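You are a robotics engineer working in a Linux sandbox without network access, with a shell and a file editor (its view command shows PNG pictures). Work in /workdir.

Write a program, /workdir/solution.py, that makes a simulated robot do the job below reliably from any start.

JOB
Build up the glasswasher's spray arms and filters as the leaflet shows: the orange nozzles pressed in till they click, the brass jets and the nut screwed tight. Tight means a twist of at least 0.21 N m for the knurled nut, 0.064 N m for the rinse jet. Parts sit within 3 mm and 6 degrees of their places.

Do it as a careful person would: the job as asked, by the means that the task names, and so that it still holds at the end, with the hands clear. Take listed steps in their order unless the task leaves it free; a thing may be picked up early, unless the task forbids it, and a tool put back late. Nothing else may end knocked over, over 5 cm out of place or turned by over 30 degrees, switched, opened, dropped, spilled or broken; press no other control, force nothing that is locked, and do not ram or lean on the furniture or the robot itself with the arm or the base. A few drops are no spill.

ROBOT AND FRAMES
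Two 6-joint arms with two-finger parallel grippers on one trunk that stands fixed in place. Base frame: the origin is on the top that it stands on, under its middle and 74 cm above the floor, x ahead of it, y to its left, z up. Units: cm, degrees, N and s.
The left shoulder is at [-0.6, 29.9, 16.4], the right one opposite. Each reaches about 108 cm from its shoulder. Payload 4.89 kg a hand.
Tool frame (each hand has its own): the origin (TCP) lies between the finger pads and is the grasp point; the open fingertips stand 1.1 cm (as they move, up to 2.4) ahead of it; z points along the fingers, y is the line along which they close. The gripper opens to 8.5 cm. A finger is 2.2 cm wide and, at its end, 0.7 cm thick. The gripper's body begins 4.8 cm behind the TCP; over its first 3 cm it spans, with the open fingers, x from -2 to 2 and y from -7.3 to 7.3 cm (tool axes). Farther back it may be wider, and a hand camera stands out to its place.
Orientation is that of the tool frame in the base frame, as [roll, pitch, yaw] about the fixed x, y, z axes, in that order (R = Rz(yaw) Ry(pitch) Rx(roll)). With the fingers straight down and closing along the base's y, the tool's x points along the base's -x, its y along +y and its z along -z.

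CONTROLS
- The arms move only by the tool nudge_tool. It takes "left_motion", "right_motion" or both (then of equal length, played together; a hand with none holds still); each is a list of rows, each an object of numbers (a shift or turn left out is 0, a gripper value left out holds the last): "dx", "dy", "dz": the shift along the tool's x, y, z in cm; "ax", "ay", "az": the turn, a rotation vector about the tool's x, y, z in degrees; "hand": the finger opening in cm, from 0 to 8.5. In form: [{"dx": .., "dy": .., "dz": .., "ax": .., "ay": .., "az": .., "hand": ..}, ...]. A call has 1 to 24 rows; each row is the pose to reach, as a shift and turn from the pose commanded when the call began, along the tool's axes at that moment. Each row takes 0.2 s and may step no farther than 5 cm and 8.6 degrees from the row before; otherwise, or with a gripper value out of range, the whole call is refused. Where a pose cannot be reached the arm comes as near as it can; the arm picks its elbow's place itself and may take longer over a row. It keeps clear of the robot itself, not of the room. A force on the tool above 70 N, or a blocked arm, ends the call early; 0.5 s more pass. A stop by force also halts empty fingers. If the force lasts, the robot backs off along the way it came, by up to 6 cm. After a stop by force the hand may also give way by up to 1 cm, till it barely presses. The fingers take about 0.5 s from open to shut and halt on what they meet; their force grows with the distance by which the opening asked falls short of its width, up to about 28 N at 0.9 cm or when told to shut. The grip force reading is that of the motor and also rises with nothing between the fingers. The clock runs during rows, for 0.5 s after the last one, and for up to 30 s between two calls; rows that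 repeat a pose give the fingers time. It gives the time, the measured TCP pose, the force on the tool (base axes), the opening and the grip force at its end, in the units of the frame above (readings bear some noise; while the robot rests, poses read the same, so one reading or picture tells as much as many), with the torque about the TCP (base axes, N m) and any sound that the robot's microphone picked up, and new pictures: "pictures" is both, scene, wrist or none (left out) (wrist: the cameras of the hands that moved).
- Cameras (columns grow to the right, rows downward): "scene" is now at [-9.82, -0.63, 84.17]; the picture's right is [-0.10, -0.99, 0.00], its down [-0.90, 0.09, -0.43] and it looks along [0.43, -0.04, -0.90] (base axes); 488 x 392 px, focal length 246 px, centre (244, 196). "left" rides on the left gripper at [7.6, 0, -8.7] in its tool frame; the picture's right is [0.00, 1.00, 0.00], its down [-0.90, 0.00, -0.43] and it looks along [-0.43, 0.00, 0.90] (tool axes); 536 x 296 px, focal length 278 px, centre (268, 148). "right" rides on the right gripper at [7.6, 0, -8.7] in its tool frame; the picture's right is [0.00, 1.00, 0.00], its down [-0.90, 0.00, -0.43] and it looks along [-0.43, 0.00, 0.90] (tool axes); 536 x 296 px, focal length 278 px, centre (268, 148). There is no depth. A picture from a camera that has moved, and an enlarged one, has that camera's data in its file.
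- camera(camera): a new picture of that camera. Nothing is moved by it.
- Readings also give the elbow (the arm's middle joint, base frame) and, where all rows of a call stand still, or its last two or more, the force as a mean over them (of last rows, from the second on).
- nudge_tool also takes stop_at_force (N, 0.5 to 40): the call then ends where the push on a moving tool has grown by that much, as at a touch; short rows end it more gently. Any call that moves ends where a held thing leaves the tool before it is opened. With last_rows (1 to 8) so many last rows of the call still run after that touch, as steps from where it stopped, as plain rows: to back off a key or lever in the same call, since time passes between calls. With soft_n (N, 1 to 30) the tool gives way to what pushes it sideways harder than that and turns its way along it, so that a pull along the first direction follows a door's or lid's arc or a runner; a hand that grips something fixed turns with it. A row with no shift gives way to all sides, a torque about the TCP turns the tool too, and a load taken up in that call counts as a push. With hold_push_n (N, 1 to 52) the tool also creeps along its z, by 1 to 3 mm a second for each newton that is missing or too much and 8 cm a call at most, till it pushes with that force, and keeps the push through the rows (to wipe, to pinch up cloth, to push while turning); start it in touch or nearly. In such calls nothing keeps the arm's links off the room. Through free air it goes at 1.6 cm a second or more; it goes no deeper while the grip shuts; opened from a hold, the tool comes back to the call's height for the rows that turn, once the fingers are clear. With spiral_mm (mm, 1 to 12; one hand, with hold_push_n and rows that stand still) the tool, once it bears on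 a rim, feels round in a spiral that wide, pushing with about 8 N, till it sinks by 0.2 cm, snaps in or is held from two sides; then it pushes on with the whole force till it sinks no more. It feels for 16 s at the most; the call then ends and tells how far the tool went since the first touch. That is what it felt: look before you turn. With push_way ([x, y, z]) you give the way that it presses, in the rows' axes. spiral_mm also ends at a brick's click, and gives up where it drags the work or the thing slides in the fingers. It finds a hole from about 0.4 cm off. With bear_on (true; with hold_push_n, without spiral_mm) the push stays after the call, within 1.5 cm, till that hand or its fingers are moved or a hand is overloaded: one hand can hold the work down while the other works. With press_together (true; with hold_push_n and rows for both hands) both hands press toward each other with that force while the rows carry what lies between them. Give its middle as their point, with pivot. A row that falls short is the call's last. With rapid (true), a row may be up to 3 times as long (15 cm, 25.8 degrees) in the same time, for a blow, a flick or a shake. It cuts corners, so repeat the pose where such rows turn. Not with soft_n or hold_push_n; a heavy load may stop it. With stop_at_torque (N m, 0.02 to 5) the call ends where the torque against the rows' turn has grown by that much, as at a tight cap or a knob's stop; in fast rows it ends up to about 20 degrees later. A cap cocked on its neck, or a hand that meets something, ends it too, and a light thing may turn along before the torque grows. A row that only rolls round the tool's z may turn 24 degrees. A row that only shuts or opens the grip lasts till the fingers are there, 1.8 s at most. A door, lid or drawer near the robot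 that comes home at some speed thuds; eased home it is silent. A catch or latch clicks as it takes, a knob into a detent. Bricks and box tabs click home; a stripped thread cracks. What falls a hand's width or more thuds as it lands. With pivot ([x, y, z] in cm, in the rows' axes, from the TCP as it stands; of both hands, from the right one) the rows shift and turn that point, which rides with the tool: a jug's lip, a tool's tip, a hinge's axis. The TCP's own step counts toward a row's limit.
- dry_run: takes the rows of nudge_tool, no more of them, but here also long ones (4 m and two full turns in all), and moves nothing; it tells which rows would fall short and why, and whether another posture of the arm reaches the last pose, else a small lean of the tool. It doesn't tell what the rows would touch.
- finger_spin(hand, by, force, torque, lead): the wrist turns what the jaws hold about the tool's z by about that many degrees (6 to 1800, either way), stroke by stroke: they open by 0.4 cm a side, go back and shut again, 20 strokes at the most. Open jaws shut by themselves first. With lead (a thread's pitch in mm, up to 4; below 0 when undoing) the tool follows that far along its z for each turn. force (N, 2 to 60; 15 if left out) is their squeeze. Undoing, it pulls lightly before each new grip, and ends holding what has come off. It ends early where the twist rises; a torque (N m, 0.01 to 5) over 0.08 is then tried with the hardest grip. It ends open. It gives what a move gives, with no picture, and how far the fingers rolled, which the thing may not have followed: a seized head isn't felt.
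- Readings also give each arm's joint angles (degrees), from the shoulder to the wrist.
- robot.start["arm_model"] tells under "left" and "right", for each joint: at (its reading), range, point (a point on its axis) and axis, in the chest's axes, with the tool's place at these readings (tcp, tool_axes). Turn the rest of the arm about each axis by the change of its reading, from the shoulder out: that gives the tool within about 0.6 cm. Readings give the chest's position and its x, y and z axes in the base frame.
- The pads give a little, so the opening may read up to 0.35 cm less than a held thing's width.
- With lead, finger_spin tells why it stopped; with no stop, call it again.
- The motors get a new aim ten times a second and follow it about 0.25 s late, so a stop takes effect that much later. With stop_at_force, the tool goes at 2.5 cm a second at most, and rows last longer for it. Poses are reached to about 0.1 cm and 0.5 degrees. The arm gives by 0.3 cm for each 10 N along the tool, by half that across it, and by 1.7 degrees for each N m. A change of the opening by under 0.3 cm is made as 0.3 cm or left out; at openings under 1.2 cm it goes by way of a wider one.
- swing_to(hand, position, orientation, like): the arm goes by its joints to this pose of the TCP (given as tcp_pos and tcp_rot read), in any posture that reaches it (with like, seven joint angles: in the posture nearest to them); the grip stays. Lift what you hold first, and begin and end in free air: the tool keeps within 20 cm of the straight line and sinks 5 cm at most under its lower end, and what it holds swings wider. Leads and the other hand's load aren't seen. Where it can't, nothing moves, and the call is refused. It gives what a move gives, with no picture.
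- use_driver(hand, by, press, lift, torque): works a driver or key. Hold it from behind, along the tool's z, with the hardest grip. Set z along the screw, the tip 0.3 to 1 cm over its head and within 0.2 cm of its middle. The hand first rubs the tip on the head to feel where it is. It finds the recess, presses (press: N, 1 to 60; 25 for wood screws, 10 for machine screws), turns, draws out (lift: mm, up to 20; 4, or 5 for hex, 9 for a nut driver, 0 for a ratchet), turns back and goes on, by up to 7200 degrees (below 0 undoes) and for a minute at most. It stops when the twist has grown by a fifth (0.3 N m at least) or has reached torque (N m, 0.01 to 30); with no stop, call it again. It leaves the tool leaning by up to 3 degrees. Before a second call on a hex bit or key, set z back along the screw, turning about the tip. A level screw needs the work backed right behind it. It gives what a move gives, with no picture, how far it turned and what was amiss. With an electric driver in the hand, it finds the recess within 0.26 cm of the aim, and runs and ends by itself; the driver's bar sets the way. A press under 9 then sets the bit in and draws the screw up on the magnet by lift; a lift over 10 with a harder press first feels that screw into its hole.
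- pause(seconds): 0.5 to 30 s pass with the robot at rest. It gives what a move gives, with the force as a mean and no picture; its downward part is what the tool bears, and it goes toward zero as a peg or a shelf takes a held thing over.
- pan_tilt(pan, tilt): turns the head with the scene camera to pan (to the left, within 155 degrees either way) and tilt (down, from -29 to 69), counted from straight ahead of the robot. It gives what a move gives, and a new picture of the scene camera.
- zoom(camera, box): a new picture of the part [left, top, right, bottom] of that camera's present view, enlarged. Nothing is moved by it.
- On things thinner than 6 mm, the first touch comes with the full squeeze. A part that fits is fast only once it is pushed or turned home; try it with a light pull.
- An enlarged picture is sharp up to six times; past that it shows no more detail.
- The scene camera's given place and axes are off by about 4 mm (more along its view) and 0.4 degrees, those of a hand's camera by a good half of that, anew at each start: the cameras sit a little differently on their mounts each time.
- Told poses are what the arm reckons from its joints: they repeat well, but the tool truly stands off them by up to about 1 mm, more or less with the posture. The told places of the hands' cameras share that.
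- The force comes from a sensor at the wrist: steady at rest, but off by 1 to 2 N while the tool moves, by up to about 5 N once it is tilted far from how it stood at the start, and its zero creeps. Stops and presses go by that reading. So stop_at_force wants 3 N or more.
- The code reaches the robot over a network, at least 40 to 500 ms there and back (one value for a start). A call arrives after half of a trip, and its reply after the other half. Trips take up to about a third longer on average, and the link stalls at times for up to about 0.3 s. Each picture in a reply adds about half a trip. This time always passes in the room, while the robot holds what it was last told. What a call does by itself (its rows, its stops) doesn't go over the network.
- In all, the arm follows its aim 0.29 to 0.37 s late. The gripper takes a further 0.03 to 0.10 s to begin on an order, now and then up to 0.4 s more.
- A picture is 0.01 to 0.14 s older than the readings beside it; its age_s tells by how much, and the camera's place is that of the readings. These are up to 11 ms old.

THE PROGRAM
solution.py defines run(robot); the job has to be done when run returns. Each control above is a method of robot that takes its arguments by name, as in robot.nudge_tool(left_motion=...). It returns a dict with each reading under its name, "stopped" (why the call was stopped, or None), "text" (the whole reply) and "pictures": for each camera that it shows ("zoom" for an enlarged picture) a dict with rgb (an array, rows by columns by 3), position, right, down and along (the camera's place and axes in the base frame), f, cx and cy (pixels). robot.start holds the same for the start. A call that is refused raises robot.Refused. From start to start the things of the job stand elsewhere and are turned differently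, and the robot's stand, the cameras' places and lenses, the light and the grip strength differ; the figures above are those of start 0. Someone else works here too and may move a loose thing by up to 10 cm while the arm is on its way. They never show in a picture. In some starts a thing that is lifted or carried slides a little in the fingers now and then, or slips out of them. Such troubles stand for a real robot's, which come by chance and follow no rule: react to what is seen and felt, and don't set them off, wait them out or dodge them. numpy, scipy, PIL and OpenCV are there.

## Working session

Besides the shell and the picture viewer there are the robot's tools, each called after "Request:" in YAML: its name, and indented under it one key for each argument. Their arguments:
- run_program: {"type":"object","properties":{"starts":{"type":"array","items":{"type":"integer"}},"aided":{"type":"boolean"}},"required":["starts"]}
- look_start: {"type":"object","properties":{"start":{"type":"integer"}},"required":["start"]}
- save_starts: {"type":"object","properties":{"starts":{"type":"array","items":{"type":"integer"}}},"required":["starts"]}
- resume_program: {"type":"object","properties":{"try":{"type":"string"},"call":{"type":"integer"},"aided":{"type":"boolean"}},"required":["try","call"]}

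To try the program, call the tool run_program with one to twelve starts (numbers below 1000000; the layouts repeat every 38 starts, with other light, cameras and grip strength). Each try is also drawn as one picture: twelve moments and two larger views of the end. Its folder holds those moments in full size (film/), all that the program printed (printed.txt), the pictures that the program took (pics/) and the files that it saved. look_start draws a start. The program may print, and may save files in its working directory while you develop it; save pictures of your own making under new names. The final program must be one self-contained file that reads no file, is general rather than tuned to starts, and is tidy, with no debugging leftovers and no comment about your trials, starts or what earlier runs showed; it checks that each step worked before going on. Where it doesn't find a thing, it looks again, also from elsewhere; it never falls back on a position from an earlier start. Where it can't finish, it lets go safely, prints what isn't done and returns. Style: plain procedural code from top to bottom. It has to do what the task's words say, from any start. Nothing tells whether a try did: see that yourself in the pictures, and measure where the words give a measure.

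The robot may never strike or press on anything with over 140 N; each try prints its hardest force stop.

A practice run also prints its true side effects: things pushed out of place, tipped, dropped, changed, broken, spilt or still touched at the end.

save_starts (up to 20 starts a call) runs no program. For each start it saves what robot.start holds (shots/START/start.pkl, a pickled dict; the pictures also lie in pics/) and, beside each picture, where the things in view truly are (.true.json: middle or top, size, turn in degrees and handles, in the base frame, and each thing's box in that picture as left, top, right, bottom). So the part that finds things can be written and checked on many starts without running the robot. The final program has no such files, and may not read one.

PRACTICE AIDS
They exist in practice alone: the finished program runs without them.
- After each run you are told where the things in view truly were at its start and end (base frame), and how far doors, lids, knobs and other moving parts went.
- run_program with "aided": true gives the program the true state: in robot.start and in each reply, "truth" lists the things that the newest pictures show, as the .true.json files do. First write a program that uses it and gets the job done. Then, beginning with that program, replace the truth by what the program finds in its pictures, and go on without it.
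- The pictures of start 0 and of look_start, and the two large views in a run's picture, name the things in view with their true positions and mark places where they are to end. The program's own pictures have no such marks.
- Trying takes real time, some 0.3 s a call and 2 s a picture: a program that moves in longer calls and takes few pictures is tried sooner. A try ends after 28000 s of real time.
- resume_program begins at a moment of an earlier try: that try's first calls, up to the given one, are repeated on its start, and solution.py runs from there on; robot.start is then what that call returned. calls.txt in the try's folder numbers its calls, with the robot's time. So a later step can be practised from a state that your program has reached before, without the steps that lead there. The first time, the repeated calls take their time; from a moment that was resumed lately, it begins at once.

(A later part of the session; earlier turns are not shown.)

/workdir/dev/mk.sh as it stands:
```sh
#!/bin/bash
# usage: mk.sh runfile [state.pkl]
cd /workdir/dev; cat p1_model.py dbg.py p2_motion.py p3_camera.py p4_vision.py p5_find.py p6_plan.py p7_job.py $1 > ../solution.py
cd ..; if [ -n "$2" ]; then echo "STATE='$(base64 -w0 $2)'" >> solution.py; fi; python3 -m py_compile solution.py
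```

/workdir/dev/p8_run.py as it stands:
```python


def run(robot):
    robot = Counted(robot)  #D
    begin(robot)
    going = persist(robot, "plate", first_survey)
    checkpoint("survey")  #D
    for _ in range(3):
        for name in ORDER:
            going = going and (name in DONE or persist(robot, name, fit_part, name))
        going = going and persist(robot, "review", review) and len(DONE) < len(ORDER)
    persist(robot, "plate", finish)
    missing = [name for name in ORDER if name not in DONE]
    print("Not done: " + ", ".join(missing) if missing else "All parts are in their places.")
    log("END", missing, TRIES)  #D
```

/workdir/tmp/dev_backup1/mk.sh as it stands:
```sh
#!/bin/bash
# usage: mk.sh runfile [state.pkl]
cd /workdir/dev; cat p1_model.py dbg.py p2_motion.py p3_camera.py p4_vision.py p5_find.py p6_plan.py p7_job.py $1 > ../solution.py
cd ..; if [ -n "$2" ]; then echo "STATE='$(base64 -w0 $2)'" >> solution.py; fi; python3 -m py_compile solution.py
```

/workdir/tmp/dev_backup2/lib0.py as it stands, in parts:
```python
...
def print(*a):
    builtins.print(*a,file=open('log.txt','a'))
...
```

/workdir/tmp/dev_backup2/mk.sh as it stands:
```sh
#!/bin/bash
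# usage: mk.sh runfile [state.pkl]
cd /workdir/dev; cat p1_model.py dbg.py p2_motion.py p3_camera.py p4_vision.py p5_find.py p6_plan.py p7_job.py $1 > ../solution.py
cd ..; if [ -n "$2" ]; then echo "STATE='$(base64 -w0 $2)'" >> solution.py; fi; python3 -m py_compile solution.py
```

```bash
cd /workdir; python3 -c "
from PIL import Image
im=Image.open('tmp/s_023_start7.png'); print(im.size); im.crop((100,80,im.width-100,im.height)).save('tmp/m.png')"; sed -n 196,216p runs/023_start7/log.txt | cut -c1-200
```

```text
(1344, 630)
[1477]   at [-0.057, 0.047, 0.584] [-1.0, -0.5, 2.1]
[1481]   at [-0.017, 0.077, 0.424] [-1.2, -1.1, 2.8]
[1494]   pressed 1.65 [0.12, 0.12, -0.43] [-2.4, -1.3, 28.5] 0
[1501] in place? wash nozzle 6 [0.07, -0.29, 0.01, 0.4, -0.01, -0.0] 0.43
[1501] SETBACK wash nozzle 6 the wash nozzle is not seen in its place
[1510] survey plate [-0.02, -0.03, -0.0, -0.0, 0.0, 0.26] 0.87
[1510] survey {'spacer sleeve': [38.3, -44.9, 1.1, 0.89], 'rinse arm': [30.4, 24.0, 2.2, 0.89], 'thrust washer': [56.8, -40.9, 0.5, 0.98], 'knurled nut': [44.2, 1.7, 2.4, 0.91], 'wash nozzle 6': [35.6
[1528] located wash nozzle 6 [33.66, 6.26, 5.79] 7.42 0.0
[1536] located wash nozzle 6 [33.94, 5.75, 5.74] 0.0 0.0
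[1554] located wash nozzle 6 [35.14, 7.14, 5.05] 11.16 0.25
[1554] SETBACK wash nozzle 6 the wash nozzle is not where it was
[1563] survey plate [-0.02, -0.03, -0.0, -0.0, 0.0, 0.26] 0.87
[1563] survey {'spacer sleeve': [38.3, -44.9, 1.1, 0.88], 'rinse arm': [30.4, 24.0, 2.2, 0.89], 'thrust washer': [56.8, -40.9, 0.5, 0.98], 'knurled nut': [15.2, -21.5, 1.3, 0.86], 'wash nozzle 6': Non
[1704] located wash nozzle 6 [36.19, -0.3, 5.39] 90.0 0.17
[1704] SETBACK wash nozzle 6 the wash nozzle is not where it was
[1713] survey plate [-0.02, -0.03, -0.0, -0.0, 0.0, 0.26] 0.87
[1713] survey {'spacer sleeve': [38.3, -44.9, 1.1, 0.89], 'rinse arm': [30.4, 24.0, 2.2, 0.88], 'thrust washer': [56.8, -40.9, 0.5, 0.98], 'knurled nut': [44.2, 1.7, 2.4, 0.91], 'wash nozzle 6': None,
[1868] located wash nozzle 6 [33.09, 7.55, 6.46] 8.27 0.17
[1868] SETBACK wash nozzle 6 the wash nozzle is not where it was
[1878] survey plate [-0.02, -0.03, -0.0, -0.0, 0.0, 0.26] 0.87
[1878] survey {'spacer sleeve': [38.3, -44.9, 1.1, 0.9], 'rinse arm': [30.4, 24.0, 2.2, 0.89], 'thrust washer': [56.8, -40.9, 0.5, 0.98], 'knurled nut': [44.2, 2.4, 2.4, 0.89], 'wash nozzle 6': None, 
```

View /workdir/tmp/m.png

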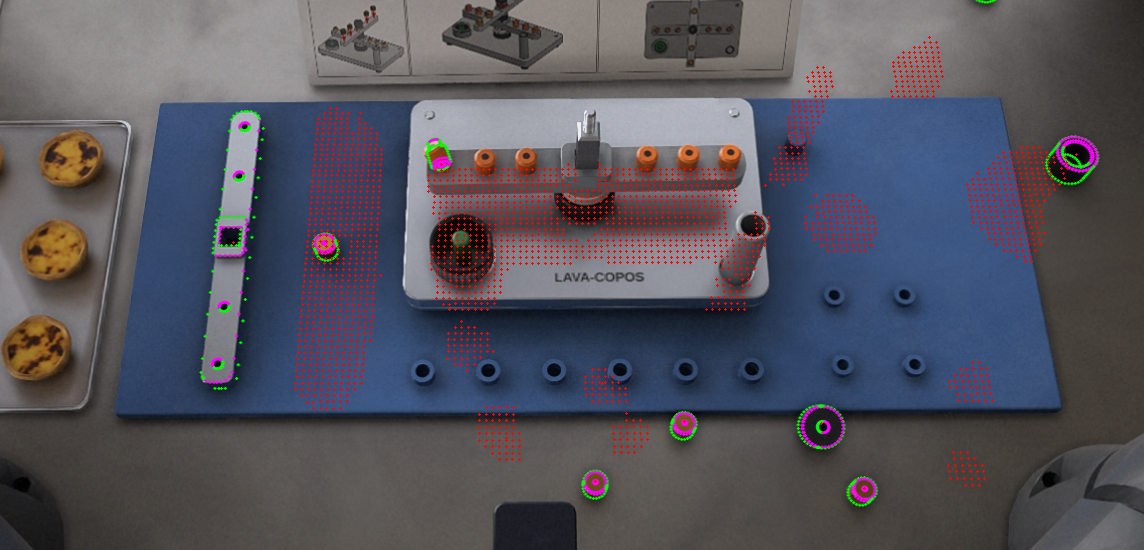

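```bash
cd /workdir; dev/mk.sh p8_run.py
```

```text
(no output)
```

Request:
run_program:
  starts: [0,3,7,11,16,18]
  aided: true

```text
start 0: the program ran to its end; ended at 3343 s after 1285 calls; force stops 0; side effects: none; picture: runs/030_start0/film.png
truly, at the start (base frame, cm): sump plate middle [30.9, 2.5, 8.9], turned -90.0 degrees; overflow pipe middle [41.7, -17.8, 5.7], turned -95.0 degrees; bearing ring middle [27.7, -29.2, 1.7], turned -12.0 degrees; wash arm middle [27.6, 20.1, 2.4], turned 179.0 degrees; spacer sleeve middle [37.0, -37.4, 1.1], turned -79.0 degrees; rinse arm middle [40.1, 31.5, 2.2], turned 5.0 degrees; thrust washer middle [53.2, -29.4, 0.5], turned 111.0 degrees; knurled nut middle [16.9, -18.7, 2.2], turned 53.0 degrees; wash nozzle middle [19.4, 26.7, 2.0], turned 1.0 degrees; spray arm leaflet middle [56.4, 1.0, 13.3], turned -90.0 degrees; blue parts board middle [30.5, 1.0, 1.4], turned -90.0 degrees
truly, at the end (base frame, cm): sump plate middle [30.9, 2.7, 8.9], turned -90.0 degrees; filter cup middle [25.8, 12.2, 4.9], turned -106.0 degrees; fine sieve middle [25.8, 12.2, 5.5], turned 34.0 degrees; overflow pipe middle [24.3, -8.8, 7.5], turned -64.0 degrees; bearing ring middle [30.9, 2.7, 7.1], turned 32.0 degrees; wash arm middle [30.9, 2.7, 8.8], turned 90.0 degrees; spacer sleeve middle [31.0, 2.7, 11.1], turned -19.0 degrees; rinse arm middle [30.9, 2.7, 13.2], turned 0.0 degrees; thrust washer middle [30.8, 2.7, 14.6], turned 153.0 degrees; knurled nut middle [30.9, 2.7, 16.1], turned -56.0 degrees; wash nozzle middle [31.0, 10.3, 9.5], turned -45.0 degrees; wash nozzle middle [30.9, -8.0, 9.5], turned 71.0 degrees; wash nozzle middle [30.9, -4.9, 9.5], turned -66.0 degrees; wash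 nozzle middle [31.0, 7.2, 9.4], turned 29.0 degrees; wash nozzle middle [30.9, -1.8, 9.5], turned 26.0 degrees; wash nozzle middle [31.0, 13.4, 9.5], turned -9.0 degrees
wash nozzle 5: the fingers met something on the way to the wash nozzle
wash nozzle 5: the fingers met something on the way to the wash nozzle
wash nozzle 5: the fingers met something on the way to the wash nozzle
knurled nut: the knurled nut is not where it was
knurled nut: the knurled nut is not where it was
review: there is no room over the rinse arm
Not done: filter cup, fine sieve, wash nozzle 2

start 3: the program ran to its end; ended at 3065 s after 1268 calls; force stops 0; side effects: none; picture: runs/030_start3/film.png
truly, at the start (base frame, cm): sump plate middle [33.3, 1.0, 8.9], turned -90.0 degrees; filter cup middle [39.6, -36.8, 2.5], turned 121.0 degrees; fine sieve middle [39.5, -22.5, 3.3], turned -90.0 degrees; overflow pipe middle [39.5, -16.8, 5.7], turned -90.0 degrees; bearing ring middle [26.0, -31.6, 1.7], turned 53.0 degrees; wash arm middle [30.5, 21.5, 2.4], turned 0.0 degrees; spacer sleeve middle [49.4, -24.4, 1.1], turned -36.0 degrees; rinse arm middle [31.3, 31.8, 2.2], turned 155.0 degrees; thrust washer middle [37.0, -30.0, 1.7], turned 9.0 degrees; spray arm leaflet middle [56.4, 1.0, 13.3], turned -90.0 degrees; blue parts board middle [30.5, 1.0, 1.4], turned -90.0 degrees
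truly, at the end (base frame, cm): sump plate middle [33.3, 1.1, 8.9], turned -90.0 degrees; filter cup middle [28.2, 10.6, 4.9], turned -77.0 degrees; fine sieve middle [28.2, 10.6, 5.5], turned -76.0 degrees; overflow pipe middle [26.6, -10.5, 7.5], turned -76.0 degrees; bearing ring middle [33.3, 1.1, 7.1], turned 97.0 degrees; wash arm middle [33.3, 1.0, 8.8], turned -91.0 degrees; spacer sleeve middle [33.3, 1.1, 11.1], turned -6.0 degrees; rinse arm middle [33.3, 1.1, 13.2], turned 177.0 degrees; thrust washer middle [33.3, 1.1, 14.6], turned 23.0 degrees; knurled nut middle [33.3, 1.1, 16.1], turned 117.0 degrees; wash nozzle middle [33.2, -6.6, 9.4], turned 50.0 degrees; wash nozzle middle [33.1, -9.7, 9.4], turned -87.0 degrees; wash nozzle middle [33.3, 5.5, 9.4], turned -109.0 degrees; wash nozzle middle [33.3, 8.6, 9.4], turned 58.0 degrees; wash nozzle middle [33.2, -3.5, 9.5], turned -30.0 degrees; wash nozzle middle [33.4, 11.7, 9.4], turned 8.0 degrees
wash nozzle 2: the fingers met something on the way to the wash nozzle
wash nozzle 3: the fingers met something on the way to the wash nozzle
wash nozzle 5: the fingers met something on the way to the wash nozzle
wash nozzle 5: the fingers met something on the way to the wash nozzle
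wash nozzle 5: the fingers met something on the way to the wash nozzle
wash nozzle 5: the fingers met something on the way to the wash nozzle
wash nozzle 5: the fingers met something on the way to the wash nozzle
review: there is no room over the rinse arm
review: there is no room over the rinse arm
review: there is no room over the rinse arm
review: there is no room over the rinse arm
review: there is no room over the rinse arm
review: there is no room over the rinse arm
review: there is no room over the rinse arm
review: there is no room over the rinse arm
review: there is no room over the rinse arm
review: there is no room over the rinse arm
review: there is no room over the rinse arm
review: there is no room over the rinse arm
All parts are in their places.

start 7: the program ran to its end; ended at 3034 s after 1184 calls; force stops 0; side effects: none; picture: runs/030_start7/film.png
truly, at the start (base frame, cm): sump plate middle [33.3, -4.0, 8.9], turned -90.0 degrees; filter cup middle [34.2, -38.6, 3.1], turned -175.0 degrees; fine sieve middle [46.9, -33.1, 2.1], turned -6.0 degrees; overflow pipe middle [39.5, -21.8, 5.7], turned -90.0 degrees; bearing ring middle [32.5, -24.8, 1.7], turned 56.0 degrees; wash arm middle [30.5, 16.5, 2.4], turned 0.0 degrees; spacer sleeve middle [38.2, -44.8, 1.1], turned 177.0 degrees; rinse arm middle [30.5, 24.0, 2.2], turned 0.0 degrees; thrust washer middle [56.7, -40.9, 0.5], turned -3.0 degrees; knurled nut middle [15.3, -21.4, 1.2], turned 50.0 degrees; spray arm leaflet middle [56.4, -1.4, 13.3], turned -89.0 degrees; blue parts board middle [30.5, -4.0, 1.4], turned -90.0 degrees
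truly, at the end (base frame, cm): sump plate middle [33.2, -3.9, 8.9], turned -90.0 degrees; filter cup middle [28.1, 5.5, 4.9], turned -161.0 degrees; fine sieve middle [28.1, 5.5, 5.5], turned 38.0 degrees; overflow pipe middle [26.6, -15.4, 7.5], turned -76.0 degrees; bearing ring middle [33.3, -3.9, 7.1], turned 71.0 degrees; wash arm middle [33.3, -3.9, 8.8], turned -91.0 degrees; spacer sleeve middle [33.2, -3.9, 11.1], turned -169.0 degrees; rinse arm middle [33.2, -3.9, 13.2], turned -2.0 degrees; thrust washer middle [33.2, -3.9, 14.6], turned 56.0 degrees; knurled nut middle [33.2, -3.9, 16.1], turned 100.0 degrees; wash nozzle middle [33.2, -8.4, 9.5], turned -28.0 degrees; wash nozzle middle [33.2, -11.5, 9.6], turned 44.0 degrees; wash nozzle middle [33.3, 3.7, 9.4], turned -103.0 degrees; wash nozzle middle [33.3, 0.6, 9.5], turned 63.0 degrees; wash nozzle middle [33.4, 6.8, 9.4], turned 45.0 degrees; rinse jet middle [39.0, -4.1, 14.0], turned -5.0 degrees
wash nozzle 1: the left arm fell short
knurled nut: the knurled nut is not where it was
knurled nut: the knurled nut is not where it was
knurled nut: the knurled nut is not where it was
knurled nut: the knurled nut is not where it was
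knurled nut: the knurled nut is not where it was
knurled nut: the knurled nut is not where it was
rinse jet 1: the left arm fell short
rinse jet 1: the left arm fell short
review: there is no room over the rinse arm
review: there is no room over the rinse arm
review: there is no room over the rinse arm
review: there is no room over the rinse arm
review: there is no room over the rinse arm
review: there is no room over the rinse arm
review: there is no room over the rinse arm
review: there is no room over the rinse arm
review: there is no room over the rinse arm
review: there is no room over the rinse arm
review: there is no room over the rinse arm
review: there is no room over the rinse arm
All parts are in their places.

start 11: the program ran to its end; ended at 3040 s after 1192 calls; force stops 0; side effects: none; picture: runs/030_start11/film.png
truly, at the start (base frame, cm): sump plate middle [33.3, 1.0, 8.9], turned -90.0 degrees; filter cup middle [33.4, -39.5, 1.9], turned 75.0 degrees; fine sieve middle [46.6, -32.9, 2.1], turned -19.0 degrees; overflow pipe middle [39.5, -19.5, 5.7], turned -33.0 degrees; wash arm middle [30.5, 21.5, 2.4], turned 0.0 degrees; spacer sleeve middle [40.1, -33.8, 2.3], turned -115.0 degrees; rinse arm middle [30.5, 29.0, 2.2], turned 0.0 degrees; thrust washer middle [39.7, -27.5, 1.7], turned -115.0 degrees; knurled nut middle [25.0, -28.4, 2.2], turned -156.0 degrees; spray arm leaflet middle [56.3, 4.1, 13.3], turned -89.0 degrees; blue parts board middle [30.5, 1.0, 1.4], turned -90.0 degrees
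truly, at the end (base frame, cm): sump plate middle [33.3, 1.0, 8.9], turned -90.0 degrees; filter cup middle [28.1, 10.5, 4.9], turned 106.0 degrees; fine sieve middle [28.0, 10.5, 5.5], turned -3.0 degrees; overflow pipe middle [26.7, -10.4, 7.5], turned -17.0 degrees; bearing ring middle [33.3, 1.1, 7.1], turned 94.0 degrees; wash arm middle [33.3, 1.1, 8.8], turned -90.0 degrees; spacer sleeve middle [33.3, 1.0, 11.1], turned -101.0 degrees; rinse arm middle [33.3, 1.0, 13.2], turned -2.0 degrees; thrust washer middle [33.2, 1.0, 14.6], turned -71.0 degrees; knurled nut middle [33.3, 1.0, 16.1], turned 135.0 degrees; wash nozzle middle [33.3, 8.7, 9.5], turned 25.0 degrees; wash nozzle middle [33.3, -6.5, 9.5], turned -175.0 degrees; wash nozzle middle [33.2, -9.6, 9.5], turned -94.0 degrees; wash nozzle middle [33.3, -3.4, 9.5], turned 20.0 degrees; wash nozzle middle [33.3, 5.6, 9.5], turned 42.0 degrees; wash nozzle middle [33.3, 11.8, 9.4], turned -3.0 degrees
bearing ring: the bearing ring has moved
bearing ring: the bearing ring slipped from the fingers
rinse jet 2: the left arm fell short
rinse jet 2: the left arm fell short
rinse jet 2: the left arm fell short
review: there is no room over the rinse arm
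review: there is no room over the rinse arm
review: there is no room over the rinse arm
review: there is no room over the rinse arm
review: there is no room over the rinse arm
review: there is no room over the rinse arm
review: there is no room over the rinse arm
review: there is no room over the rinse arm
review: there is no room over the rinse arm
review: there is no room over the rinse arm
review: there is no room over the rinse arm
review: there is no room over the rinse arm
All parts are in their places.

start 16: the program ran to its end; ended at 2650 s after 1132 calls; force stops 0; side effects: none; picture: runs/030_start16/film.png
truly, at the start (base frame, cm): sump plate middle [33.3, 1.0, 8.9], turned -90.0 degrees; filter cup middle [31.6, -40.0, 1.9], turned -153.0 degrees; fine sieve middle [36.7, -27.9, 3.3], turned -178.0 degrees; overflow pipe middle [39.5, -16.8, 5.7], turned -90.0 degrees; bearing ring middle [46.9, -39.4, 0.5], turned -43.0 degrees; wash arm middle [30.5, 21.5, 2.4], turned 0.0 degrees; spacer sleeve middle [32.8, -16.9, 2.3], turned 113.0 degrees; rinse arm middle [26.5, 29.0, 2.2], turned -2.0 degrees; thrust washer middle [47.3, -30.9, 0.5], turned 127.0 degrees; knurled nut middle [14.0, -25.8, 1.0], turned -20.0 degrees; spray arm leaflet middle [56.3, 0.2, 13.3], turned -90.0 degrees; blue parts board middle [30.5, 1.0, 1.4], turned -90.0 degrees
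truly, at the end (base frame, cm): sump plate middle [33.2, 1.0, 8.9], turned -90.0 degrees; filter cup middle [28.1, 10.5, 4.9], turned -123.0 degrees; fine sieve middle [28.1, 10.6, 5.5], turned -149.0 degrees; overflow pipe middle [26.6, -10.5, 7.5], turned -75.0 degrees; bearing ring middle [33.2, 1.1, 7.1], turned -28.0 degrees; wash arm middle [33.3, 1.1, 8.8], turned -90.0 degrees; spacer sleeve middle [33.2, 1.1, 11.1], turned 145.0 degrees; rinse arm middle [33.2, 1.1, 13.2], turned 0.0 degrees; thrust washer middle [33.2, 1.0, 14.6], turned 171.0 degrees; knurled nut middle [33.2, 1.0, 16.1], turned 41.0 degrees; wash nozzle middle [33.3, -6.5, 9.5], turned -179.0 degrees; wash nozzle middle [33.2, 11.8, 9.4], turned 3.0 degrees; wash nozzle middle [33.2, 8.7, 9.4], turned 47.0 degrees; wash nozzle middle [33.2, 5.6, 9.4], turned 43.0 degrees; wash nozzle middle [33.3, -3.4, 9.5], turned 20.0 degrees; rinse jet middle [39.0, 1.0, 14.0], turned 127.0 degrees
wash nozzle 3: the left arm fell short
rinse jet 1: the fingers met something on the way to the rinse jet
review: there is no room over the rinse arm
fine sieve: the fine sieve is not where it was
Not done: filter cup, fine sieve, wash nozzle 2

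start 18: the program ran to its end; ended at 2034 s after 813 calls; force stops 0; side effects: none; picture: runs/030_start18/film.png
truly, at the start (base frame, cm): sump plate middle [33.3, 1.0, 8.9], turned -90.0 degrees; fine sieve middle [24.2, -37.2, 2.6], turned -44.0 degrees; overflow pipe middle [39.5, -16.8, 5.7], turned -90.0 degrees; bearing ring middle [33.2, -21.6, 1.7], turned 108.0 degrees; wash arm middle [30.5, 21.5, 2.4], turned 0.0 degrees; spacer sleeve middle [39.9, -39.7, 1.1], turned 82.0 degrees; rinse arm middle [40.9, 26.4, 2.2], turned -178.0 degrees; knurled nut middle [15.3, -24.0, 1.2], turned -141.0 degrees; spray arm leaflet middle [56.4, 1.0, 13.3], turned -90.0 degrees; blue parts board middle [30.5, 1.0, 1.4], turned -90.0 degrees
truly, at the end (base frame, cm): sump plate middle [33.3, 1.0, 8.9], turned -90.0 degrees; filter cup middle [28.1, 10.5, 4.9], turned -111.0 degrees; fine sieve middle [28.1, 10.4, 5.5], turned -47.0 degrees; overflow pipe middle [26.7, -10.6, 7.5], turned -75.0 degrees; bearing ring middle [33.3, 1.0, 7.1], turned 139.0 degrees; wash arm middle [33.3, 1.0, 8.8], turned -90.0 degrees; spacer sleeve middle [33.3, 1.0, 11.1], turned 96.0 degrees; rinse arm middle [33.3, 1.0, 13.2], turned 180.0 degrees; thrust washer middle [33.3, 1.0, 14.7], turned -100.0 degrees; knurled nut middle [15.2, -24.0, 1.2], turned -141.0 degrees; wash nozzle middle [33.3, 5.5, 9.6], turned 13.0 degrees; wash nozzle middle [33.4, -3.5, 9.5], turned -125.0 degrees; wash nozzle middle [33.4, -9.7, 9.5], turned -4.0 degrees; wash nozzle middle [33.4, -6.6, 9.5], turned 13.0 degrees; wash nozzle middle [33.3, 8.6, 9.5], turned -125.0 degrees; wash nozzle middle [33.3, 11.7, 9.5], turned 8.0 degrees
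fine sieve: the fine sieve has moved
knurled nut: the left arm fell short
knurled nut: the knurled nut is not where it was
knurled nut: the knurled nut is not where it was
knurled nut: the knurled nut is not where it was
knurled nut: the knurled nut is not where it was
knurled nut: the knurled nut is not where it was
knurled nut: there is no room to grip the knurled nut
knurled nut: there is no room to grip the knurled nut
knurled nut: there is no room to grip the knurled nut
knurled nut: there is no room to grip the knurled nut
knurled nut: the knurled nut is not where it was
knurled nut: the knurled nut is not where it was
Not done: knurled nut, rinse jet 1, rinse jet 2, rinse jet 3, rinse jet 4
```

```bash
cd /workdir; for s in 7 18; do echo "=== $s"; grep -A60 "CHECKPOINT.*thrust washer" runs/030_start$s/log.txt | grep -v "survey plate" | cut -c1-170 | head -42; done
```

```text
=== 7
[1631] == CHECKPOINT 697 thrust washer
[1645] located knurled nut [43.55, 1.54, 2.03] 99.32 0.41
[1645] SETBACK knurled nut the knurled nut is not where it was
[1655] survey {'knurled nut': [30.9, -2.0, 6.2, 0.8], 'rinse jet 1': [29.9, 16.5, 2.1, 0.95], 'rinse jet 2': [10.3, -24.1, 1.0, 0.97], 'rinse jet 3': [15.4, -11.3, 1.0, 0
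[1669] located knurled nut [31.32, -2.91, 5.44] 45.8 0.44
[1669] SETBACK knurled nut the knurled nut is not where it was
[1678] survey {'knurled nut': [46.2, -2.3, 1.6, 0.78], 'rinse jet 1': [10.3, -24.1, 1.0, 0.98], 'rinse jet 2': [29.9, 16.4, 2.1, 0.96], 'rinse jet 3': [10.9, -4.5, 1.0, 0
[1694] located knurled nut [47.02, -1.63, 1.81] 103.07 0.41
[1694] SETBACK knurled nut the knurled nut is not where it was
[1704] survey {'knurled nut': [31.1, -6.7, 6.2, 0.77], 'rinse jet 1': [10.3, -24.1, 1.0, 0.98], 'rinse jet 2': [29.9, 16.4, 2.1, 0.96], 'rinse jet 3': [15.4, -11.3, 1.0, 
[1718] located knurled nut [31.88, -5.34, 6.28] 84.7 0.52
[1718] SETBACK knurled nut the knurled nut is not where it was
[1726] survey {'knurled nut': [28.7, 6.2, 6.2, 0.74], 'rinse jet 1': [29.9, 16.4, 2.1, 0.96], 'rinse jet 2': [10.3, -24.1, 1.0, 0.98], 'rinse jet 3': [10.9, -4.5, 1.0, 0.
[1742] located knurled nut [28.26, 6.39, 6.41] 101.49 0.49
[1742] SETBACK knurled nut the knurled nut is not where it was
[1754] survey {'knurled nut': [27.9, 4.4, 6.2, 0.79], 'rinse jet 1': [15.4, -11.3, 1.0, 0.95], 'rinse jet 2': [10.9, -4.5, 1.0, 0.95], 'rinse jet 3': [10.3, -24.1, 1.0, 0
[1774] located knurled nut [28.0, 4.55, 6.43] 106.85 0.53
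[1774] SETBACK knurled nut the knurled nut is not where it was
[1784] survey {'knurled nut': [15.3, -21.8, 1.0, 0.69], 'rinse jet 1': [10.3, -24.1, 1.0, 0.98], 'rinse jet 2': [29.9, 16.4, 2.1, 0.96], 'rinse jet 3': [15.4, -11.3, 1.0,
[1804] located knurled nut [15.19, -21.47, 1.22] 16.83 0.83
[1804] PLAN knurled nut left final lean 0.0 slant 17.0 0.0 spare 1.2 cost 1.52
[1815] again [0.01, 0.03, -0.0, -0.03, 0.01, -0.0] 0.85
[1828] hold [0.12, -0.03, -0.02, 0.49, 1.17, -0.0] 0.89
[1828] refit plate [-0.008, -0.127, -0.0] [0.0, 0.0, 0.14] 0.83
[1828] refit plate [-0.036, 0.051, 0.0] [-0.0, 0.0, -0.0] 0.81
[1837]   line up [0.01, 0.006]
[1842]   at [0.02, -0.032, 0.671] [0.0, -0.5, -1.4]
[1844]   thread taken True 0.0 [-0.1, -0.2, -2.4]
[1848] in place? knurled nut [0.02, 0.05, -0.01, 0.46, -0.01, 0.0] 0.92
[1852] again [0.01, 0.02, -0.01, 0.09, -0.0, -0.01] 0.9
[1857]     finger_spin {'hand': 'left', 'by': 1800.0, 'lead': 1.25, 'torque': 0.3} ['fingers rolled: 1020.0', 'strokes: 7']
[1922]   spun [0.04, 0.06, 0.58] -149.9 [-0.3, -0.8, -1.2]
[1922]     finger_spin {'hand': 'left', 'by': 1800.0, 'lead': 1.25, 'torque': 0.3} ['fingers rolled: 900.0', 'strokes: 6']
[1987]   spun [0.05, 0.06, 0.3] -149.4 [-0.4, -1.0, -0.6]
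[1987]     finger_spin {'hand': 'left', 'by': 1219.8944637347142, 'lead': 1.25, 'torque': 0.3} ['fingers rolled: 253.0', 'strokes: 4', 'stopped: the twist at the wrist ro
[2024]   spun [0.01, 0.06, 0.2] -19.3 [0.0, -0.8, -0.8]
[2026]   twist 1.0 0.31 rest -0.02
[2030] == CHECKPOINT 818 knurled nut
[2033]    send left 10 None {} |  ['left hand out of reach, approached as far as the arm can: row 9 (row 9: the arm would meet the other arm; short by 0.5 cm and 0.0 degr
[2033] resync left [-0.09, 0.46, -0.22, -0.2, -0.0, 0.3]
[2034]    send left 16 None {} |  ['left hand out of reach, approached as far as the arm can: row 2 (row 2: the arm would meet the other arm; short by 0.0 cm and 7.0 degr
[2034] resync left [-0.01, -0.31, -0.22, -0.16, 0.01, -94.3]
=== 18
[1635] == CHECKPOINT 645 thrust washer
[1639]    send left 10 None {} |  ['hardest press of base, trunk or arm so far: 66 N']
[1644]    send left 16 None {} |  ['hardest press of base, trunk or arm so far: 66 N']
[1644] located knurled nut [15.32, -23.92, 1.25] 17.09 0.83
[1644] PLAN knurled nut left final lean 0.0 slant 17.0 0.0 spare 1.2 cost 1.45
[1647]    send left 2 4.32 {} |  ['hardest press of base, trunk or arm so far: 66 N']
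[1649]    send left 9 None {} |  ['left hand out of reach, approached as far as the arm can: row 4 (row 4: the arm would meet the other arm; short by 0.5 cm and 10.0 degr
[1649] resync left [-1.15, 0.44, -0.65, 2.24, 13.26, -37.69]
[1649] SETBACK knurled nut the left arm fell short
[1652]    send left 10 None {'stop_at_force': 15} |  ['hardest press of base, trunk or arm so far: 66 N']
[1657]    send left 20 None {} |  ['hardest press of base, trunk or arm so far: 66 N']
[1657] resync left [0.29, -0.07, 0.05, -0.1, -0.3, -0.3]
[1659] survey {'knurled nut': [31.1, -1.1, 6.2, 0.9], 'rinse jet 1': [24.0, -23.6, 2.2, 0.97], 'rinse jet 2': [13.5, -7.5, 1.0, 0.97], 'rinse jet 3': [20.4, -29.7, 2.2, 0
[1672]    send right 19 None {} |  ['hardest press of base, trunk or arm so far: 66 N']
[1676]    send right 11 None {} |  ['hardest press of base, trunk or arm so far: 66 N']
[1676] located knurled nut [31.58, -0.47, 5.58] 33.32 0.38
[1676] SETBACK knurled nut the knurled nut is not where it was
[1681]    send right 10 None {'stop_at_force': 15} |  ['hardest press of base, trunk or arm so far: 66 N']
[1685]    send right 14 None {} |  ['hardest press of base, trunk or arm so far: 66 N']
[1686] survey {'knurled nut': [46.4, -1.2, 1.6, 0.73], 'rinse jet 1': [20.4, -29.7, 2.2, 0.98], 'rinse jet 2': [24.0, -23.6, 2.2, 0.97], 'rinse jet 3': [13.5, -7.5, 1.0, 
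[1701]    send right 22 None {} |  ['hardest press of base, trunk or arm so far: 66 N']
[1702]    send right 1 None {} |  ['hardest press of base, trunk or arm so far: 66 N']
[1706]    send right 11 None {} |  ['hardest press of base, trunk or arm so far: 66 N']
[1706] located knurled nut [46.2, -0.36, 1.56] 90.0 0.23
[1706] SETBACK knurled nut the knurled nut is not where it was
[1710]    send right 10 None {'stop_at_force': 15} |  ['hardest press of base, trunk or arm so far: 66 N']
[1715]    send right 18 None {} |  ['hardest press of base, trunk or arm so far: 66 N']
[1717] survey {'knurled nut': [31.8, 3.5, 6.2, 0.73], 'rinse jet 1': [13.5, -7.5, 1.0, 0.97], 'rinse jet 2': [20.4, -29.7, 2.2, 0.97], 'rinse jet 3': [11.1, -13.7, 1.0, 0
[1730]    send left 19 None {} |  ['hardest press of base, trunk or arm so far: 66 N']
[1734]    send left 12 None {} |  ['hardest press of base, trunk or arm so far: 66 N']
[1734] located knurled nut [31.89, 2.5, 6.75] 89.28 0.48
[1734] SETBACK knurled nut the knurled nut is not where it was
[1739]    send left 10 None {'stop_at_force': 15} |  ['hardest press of base, trunk or arm so far: 66 N']
[1743]    send left 14 None {} |  ['hardest press of base, trunk or arm so far: 66 N']
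[1744] survey {'knurled nut': [32.4, -0.4, 6.2, 0.73], 'rinse jet 1': [24.0, -23.6, 2.2, 0.97], 'rinse jet 2': [13.5, -7.5, 1.0, 0.96], 'rinse jet 3': [20.4, -29.7, 2.2, 
[1758]    send right 18 None {} |  ['hardest press of base, trunk or arm so far: 66 N']
[1764]    send right 20 None {} |  ['hardest press of base, trunk or arm so far: 66 N']
[1764] located knurled nut [31.75, 0.5, 6.16] 90.0 0.38
[1764] SETBACK knurled nut the knurled nut is not where it was
[1768]    send right 10 None {'stop_at_force': 15} |  ['hardest press of base, trunk or arm so far: 66 N']
[1773]    send right 19 None {} |  ['hardest press of base, trunk or arm so far: 66 N']
[1775] survey {'knurled nut': [30.0, 3.4, 6.2, 0.69], 'rinse jet 1': [20.4, -29.7, 2.2, 0.97], 'rinse jet 2': [13.5, -7.5, 1.0, 0.97], 'rinse jet 3': [24.0, -23.6, 2.2, 0
```

```bash
cd /workdir; for s in 0 3 7 11 16 18; do echo "=== $s"; grep -m1 -B4 -A2 "hardest press" runs/030_start$s/log.txt | cut -c1-260;  grep "out of reach" runs/030_start$s/log.txt | sed 's/hand out of reach, approached as far as the arm can//' | cut -c1-200; done
```

```text
=== 0
[1190] set down -0.14
[1204] located wash nozzle 5 [23.98, 25.62, 1.99] 90.0 0.92
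[1204] PLAN wash nozzle 5 right [19.5, 22.5, 2.09] lean 0.0 slant 30.0 60.0 spare 1.2 cost 4.1
[1210] again [0.0, -0.01, 0.07, -0.24, 0.02, 0.0] 0.92
[1214]    send right 12 None {'stop_at_force': 5} | stopped in row 10 (right hand): the arm was blocked (forearm on something outside); the co ['the right forearm leant on something, up to 56 N', 'hardest press of base, trunk or arm so far: 39 N', 'stops so fa
[1214] SETBACK wash nozzle 5 the fingers met something on the way to the wash nozzle
[1217]    send right 10 None {'stop_at_force': 15} |  ['the right forearm leant on something, up to 12 N', 'hardest press of base, trunk or arm so far: 39 N', 'stops so far: 1']
=== 3
=== 7
[390]    send left 14 None {} |  ['left : row 13 (row 13: the arm would meet the other arm; short by 0.4 cm and 0.0 degrees)']
[409]    send left 22 None {} |  ["left : row 3 (row 3: the arm would meet the robot's body; short by 0.3 cm and 3.0 degrees)"]
[2033]    send left 10 None {} |  ['left : row 9 (row 9: the arm would meet the other arm; short by 0.5 cm and 0.0 degrees)']
[2034]    send left 16 None {} |  ['left : row 2 (row 2: the arm would meet the other arm; short by 0.0 cm and 7.0 degrees)']
[2055]    send left 21 None {} |  ['left : row 20 (row 20: the arm would meet the other arm; short by 0.7 cm and 0.0 degrees)']
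[2056]    send left 22 None {} |  ['left : row 1 (row 1: the arm would meet the other arm; short by 0.0 cm and 4.0 degrees)']
=== 11
[2473] located rinse jet 4 [21.9, 7.31, 2.14] 0.0 0.86
[2473] PLAN rinse jet 4 right [30.0, 22.5, 1.69] lean 0.0 slant 20.0 20.0 spare 1.2 cost 2.17
[2480] again [-0.0, 0.02, 0.01, 0.0, -0.02, -0.0] 0.87
[2498] hold [0.03, 0.02, 0.06, -0.15, 0.41, 0.0] 0.89
[2506]    send right 18 None {'stop_at_force': 3} | stopped in row 14 (right hand): the arm was blocked (forearm on something outside); the co ['the right forearm leant on something, up to 74 N', 'hardest press of base, trunk or arm so far: 74 N', 'stops so fa
[2506] set down 0.67
[2508]    send right 2 2.46 {} |  ['the right forearm leant on something, up to 13 N', 'hardest press of base, trunk or arm so far: 74 N', 'stops so far: 1']
[1928]    send left 8 None {'stop_at_force': 18} |  ["left : row 3 (row 3: the arm would meet the robot's body; short by 0.4 cm and 0.0 degrees)"]
[1929]    send left 19 None {} |  ["left : row 1 (row 1: the arm would meet the robot's body; short by 0.8 cm and 0.0 degrees)"]
[1930]    send left 8 None {'stop_at_force': 18} |  ["left : row 1 (row 1: the arm would meet the robot's body; short by 0.4 cm and 0.0 degrees)"]
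[1932]    send left 22 None {} |  ["left : row 2 (row 2: the arm would meet the robot's body; short by 3.0 cm and 0.0 degrees)"]
[1937]    send left 18 None {} |  ["left : row 1 (row 1: the arm would meet the robot's body; short by 1.2 cm and 1.0 degrees)"]
[1938]    send left 8 None {'stop_at_force': 18} |  ["left : row 1 (row 1: the arm would meet the robot's body; short by 0.4 cm and 0.0 degrees)"]
=== 16
[657]    send left 13 None {} |  ['left : row 5 (row 5: the arm would meet the other arm; short by 0.3 cm and 5.0 degrees)']
=== 18
[992] PLAN wash nozzle 4 right [28.5, 33.0, 2.1] lean 0.0 slant 40.0 50.0 spare 1.2 cost 4.47
[999] again [-0.0, -0.0, 0.08, 0.14, -0.0, 0.0] 0.97
[1017] hold [0.04, -0.08, -0.08, -0.01, -0.43, -0.0] 0.84
[1023]    send right 12 None {'stop_at_force': 4} |  ['the right forearm leant on something, up to 6 N']
[1027]    send right 18 None {'stop_at_force': 3} |  ['the right forearm leant on something, up to 67 N', 'hardest press of base, trunk or arm so far: 64 N']
[1027] set down 0.53
[1029]    send right 2 2.25 {} |  ['the right forearm leant on something, up to 70 N', 'hardest press of base, trunk or arm so far: 65 N']
[1649]    send left 9 None {} |  ['left : row 4 (row 4: the arm would meet the other arm; short by 0.5 cm and 10.0 degrees)', 'hardest press of base, trunk or arm so far: 66 N']
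```

```bash
cd /workdir; for s in 0 3 16; do echo "=== $s"; grep -B4 "SETBACK.*met something" runs/030_start$s/log.txt | grep -v "^--" | cut -c1-200; done; head -c 1500 runs/030_start0/calls.txt; grep -h "" runs/030_start0/printed.txt | tail -3
```

```text
=== 0
[1204] located wash nozzle 5 [23.98, 25.62, 1.99] 90.0 0.92
[1204] PLAN wash nozzle 5 right [19.5, 22.5, 2.09] lean 0.0 slant 30.0 60.0 spare 1.2 cost 4.1
[1210] again [0.0, -0.01, 0.07, -0.24, 0.02, 0.0] 0.92
[1214]    send right 12 None {'stop_at_force': 5} | stopped in row 10 (right hand): the arm was blocked (forearm on something outside); the co ['the right forearm leant on something, up to 56 N', 'har
[1214] SETBACK wash nozzle 5 the fingers met something on the way to the wash nozzle
[1257]    send right 9 None {} |  ['hardest press of base, trunk or arm so far: 39 N', 'stops so far: 1']
[1257] again [-0.0, -0.01, 0.06, -0.09, 0.05, -0.0] 0.95
[1259]    send right 3 None {} |  ['hardest press of base, trunk or arm so far: 39 N', 'stops so far: 1']
[1262]    send right 12 None {'stop_at_force': 5} | stopped in row 10 (right hand): the arm was blocked (forearm on something outside); the co ['the right forearm leant on something, up to 64 N', 'har
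[1262] SETBACK wash nozzle 5 the fingers met something on the way to the wash nozzle
[1308]    send right 9 None {} |  ['hardest press of base, trunk or arm so far: 39 N', 'stops so far: 2']
[1308] again [-0.0, 0.02, -0.0, -0.09, 0.04, -0.0] 0.94
[1310]    send right 3 None {} |  ['hardest press of base, trunk or arm so far: 39 N', 'stops so far: 2']
[1312]    send right 11 None {'stop_at_force': 5} | stopped in row 9 (right hand): the arm was blocked (forearm on something outside); the com ['the right forearm leant on something, up to 53 N', 'har
[1312] SETBACK wash nozzle 5 the fingers met something on the way to the wash nozzle
=== 3
[525] == CHECKPOINT 239 wash nozzle 1
[545] located wash nozzle 2 [14.88, 11.05, 0.8] 90.0 0.91
[545] PLAN wash nozzle 2 right [24.09, 21.23, 1.99] lean 90.0 slant 0.0 0.0 spare 1.2 cost 4.36
[556] again [-0.0, 0.03, 0.01, 0.23, 0.01, -0.0] 0.95
[560] SETBACK wash nozzle 2 the fingers met something on the way to the wash nozzle
[682] == CHECKPOINT 311 wash nozzle 2
[694] located wash nozzle 3 [14.9, 11.04, 0.8] 90.0 0.92
[694] PLAN wash nozzle 3 right [24.09, 21.23, 1.99] lean 90.0 slant 0.0 0.0 spare 1.2 cost 4.76
[703] again [-0.01, 0.05, 0.0, 0.21, 0.06, -0.0] 0.97
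[708] SETBACK wash nozzle 3 the fingers met something on the way to the wash nozzle
[1032] == CHECKPOINT 468 wash nozzle 4
[1052] located wash nozzle 5 [14.88, 11.01, 0.8] 90.0 0.92
[1052] PLAN wash nozzle 5 right [24.09, 21.23, 1.99] lean 90.0 slant 0.0 0.0 spare 1.2 cost 4.76
[1062] again [-0.01, 0.01, -0.02, 0.06, 0.06, -0.0] 0.97
[1066] SETBACK wash nozzle 5 the fingers met something on the way to the wash nozzle
[1074] survey {'spacer sleeve': [49.6, -24.3, 1.1, 0.89], 'rinse arm': [31.2, 31.8, 2.2, 0.93], 'thrust washer': [36.9, -29.8, 2.1, 0.93], 'knurled nut': [19.4, -32.9, 2.1, 0.98], 'wash nozzle 5': [14
[1101] located wash nozzle 5 [14.88, 7.48, 0.8] 90.0 0.92
[1101] PLAN wash nozzle 5 right [20.93, 19.74, 1.99] lean 90.0 slant 0.0 0.0 spare 1.2 cost 4.34
[1114] again [-0.0, 0.01, 0.0, 0.12, -0.06, -0.0] 0.93
[1119] SETBACK wash nozzle 5 the fingers met something on the way to the wash nozzle
[1127] survey {'spacer sleeve': [49.6, -24.3, 1.1, 0.89], 'rinse arm': [31.2, 31.8, 2.2, 0.93], 'thrust washer': [36.9, -29.8, 2.1, 0.94], 'knurled nut': [19.4, -32.9, 2.1, 0.97], 'wash nozzle 5': [14
[1151] located wash nozzle 5 [14.95, 10.98, 0.8] 90.0 0.92
[1151] PLAN wash nozzle 5 right [30.23, 22.41, 1.99] lean 90.0 slant 0.0 0.0 spare 1.2 cost 5.45
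[1161] again [-0.0, -0.03, 0.02, 0.11, 0.0, 0.0] 0.95
[1166] SETBACK wash nozzle 5 the fingers met something on the way to the wash nozzle
[1177] survey {'spacer sleeve': [49.6, -24.3, 1.1, 0.89], 'rinse arm': [31.2, 31.9, 2.2, 0.93], 'thrust washer': [36.9, -29.8, 2.1, 0.94], 'knurled nut': [19.4, -32.9, 2.1, 0.97], 'wash nozzle 5': [14
[1200] located wash nozzle 5 [14.93, 11.0, 0.8] 90.0 0.93
[1200] PLAN wash nozzle 5 right [27.14, 25.7, 1.99] lean 90.0 slant 0.0 0.0 spare 1.2 cost 5.89
[1213] again [-0.01, 0.01, 0.01, 0.26, 0.06, 0.0] 0.97
[1218] SETBACK wash nozzle 5 the fingers met something on the way to the wash nozzle
[1226] survey {'spacer sleeve': [49.6, -24.3, 1.1, 0.89], 'rinse arm': [31.2, 31.8, 2.2, 0.93], 'thrust washer': [36.9, -29.8, 2.1, 0.94], 'knurled nut': [19.4, -32.9, 2.1, 0.98], 'wash nozzle 5': [14
[1252] located wash nozzle 5 [14.95, 10.99, 0.8] 90.0 0.93
[1252] PLAN wash nozzle 5 right [22.46, 19.75, 1.99] lean 90.0 slant 0.0 0.0 spare 1.2 cost 5.29
[1263] again [-0.01, 0.01, 0.01, 0.38, 0.06, -0.0] 0.96
[1268] SETBACK wash nozzle 5 the fingers met something on the way to the wash nozzle
=== 16
[1588] == CHECKPOINT 684 knurled nut
[1604] located rinse jet 1 [15.0, 1.76, 0.95] 0.0 0.95
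[1604] PLAN rinse jet 1 right [30.0, 21.0, 1.7] lean 0.0 slant 10.0 10.0 spare 1.2 cost 3.08
[1615] again [0.03, -0.0, -0.0, 0.01, -0.04, -0.01] 0.97
[1620] SETBACK rinse jet 1 the fingers met something on the way to the rinse jet
1 1.6 s nudge_tool
2 3.8 s nudge_tool
3 8.2 s nudge_tool
4 12.9 s nudge_tool
5 14.4 s pan_tilt
6 14.9 s zoom
7 15.6 s zoom
8 16.2 s zoom
9 16.8 s zoom
10 17.4 s zoom
11 17.9 s zoom
12 18.5 s zoom
13 19.0 s zoom
14 19.6 s zoom
15 20.2 s zoom
16 20.7 s zoom
17 21.3 s zoom
18 33.2 s nudge_tool
19 34.4 s nudge_tool
20 34.8 s zoom
21 37.9 s nudge_tool
22 38.3 s zoom
23 41.8 s nudge_tool
24 42.1 s zoom
25 45.0 s nudge_tool
26 45.4 s zoom
27 47.7 s nudge_tool
28 48.0 s zoom
29 51.1 s nudge_tool
30 51.5 s zoom
31 57.1 s nudge_tool
32 62.5 s nudge_tool
33 62.8 s zoom
34 69.1 s nudge_tool
35 71.9 s nudge_tool
36 77.2 s nudge_tool
37 80.2 s nudge_tool
38 80.5 s zoom
39 86.1 s nudge_tool
40 91.4 s nudge_tool
41 92.8 s nudge_tool
42 93.2 s zoom
43 97.2 s nudge_tool
44 97.5 s zoom
45 100.4 s nudge_tool
46 100.8 s zoom
47 103.3 s nudge_tool
48 103.6 s zoom
49 106.8 s nudge_tool
50 107.2 s zoom
51 110.5 s nudge_tool
52 110.8 s zoom
53 137.9 s nudge_tool
54 140.8 s nudge_tool
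55 141.2 s zoom
56 145.5 s nudge_tool
57 145.8 s zoom
58 149.1 s nudge_tool
59 150.5 s nudge_tool
60 150.8 s zoom
61 152.6 s nudge_tool
62 155.9 s nudge_tool
63 157.4 s nudge_tool
64 160.0 s nudge_tool
65 162.3 s nudge_tool
66 162.6 s zoom
67 163.2 s zoom
68 164.6 s zoom
69 166.7 s nudge_tool
70 168.2 s nudge_tool
71 170.0 s nudge_tool
72 174.1 s nudge_tool
73 175.8 s nudge_tool
74 178.5 s nudge_tool
75 180.3 s nudge_tool
76 183.5 s nudge_tool
77 183.8 s zoom
78 188.9 s nudge_tool
79 194.4 s nudge_tool
80 195.5 s nudge_tknurled nut: the knurled nut is not where it was
review: there is no room over the rinse arm
Not done: filter cup, fine sieve, wash nozzle 2
```

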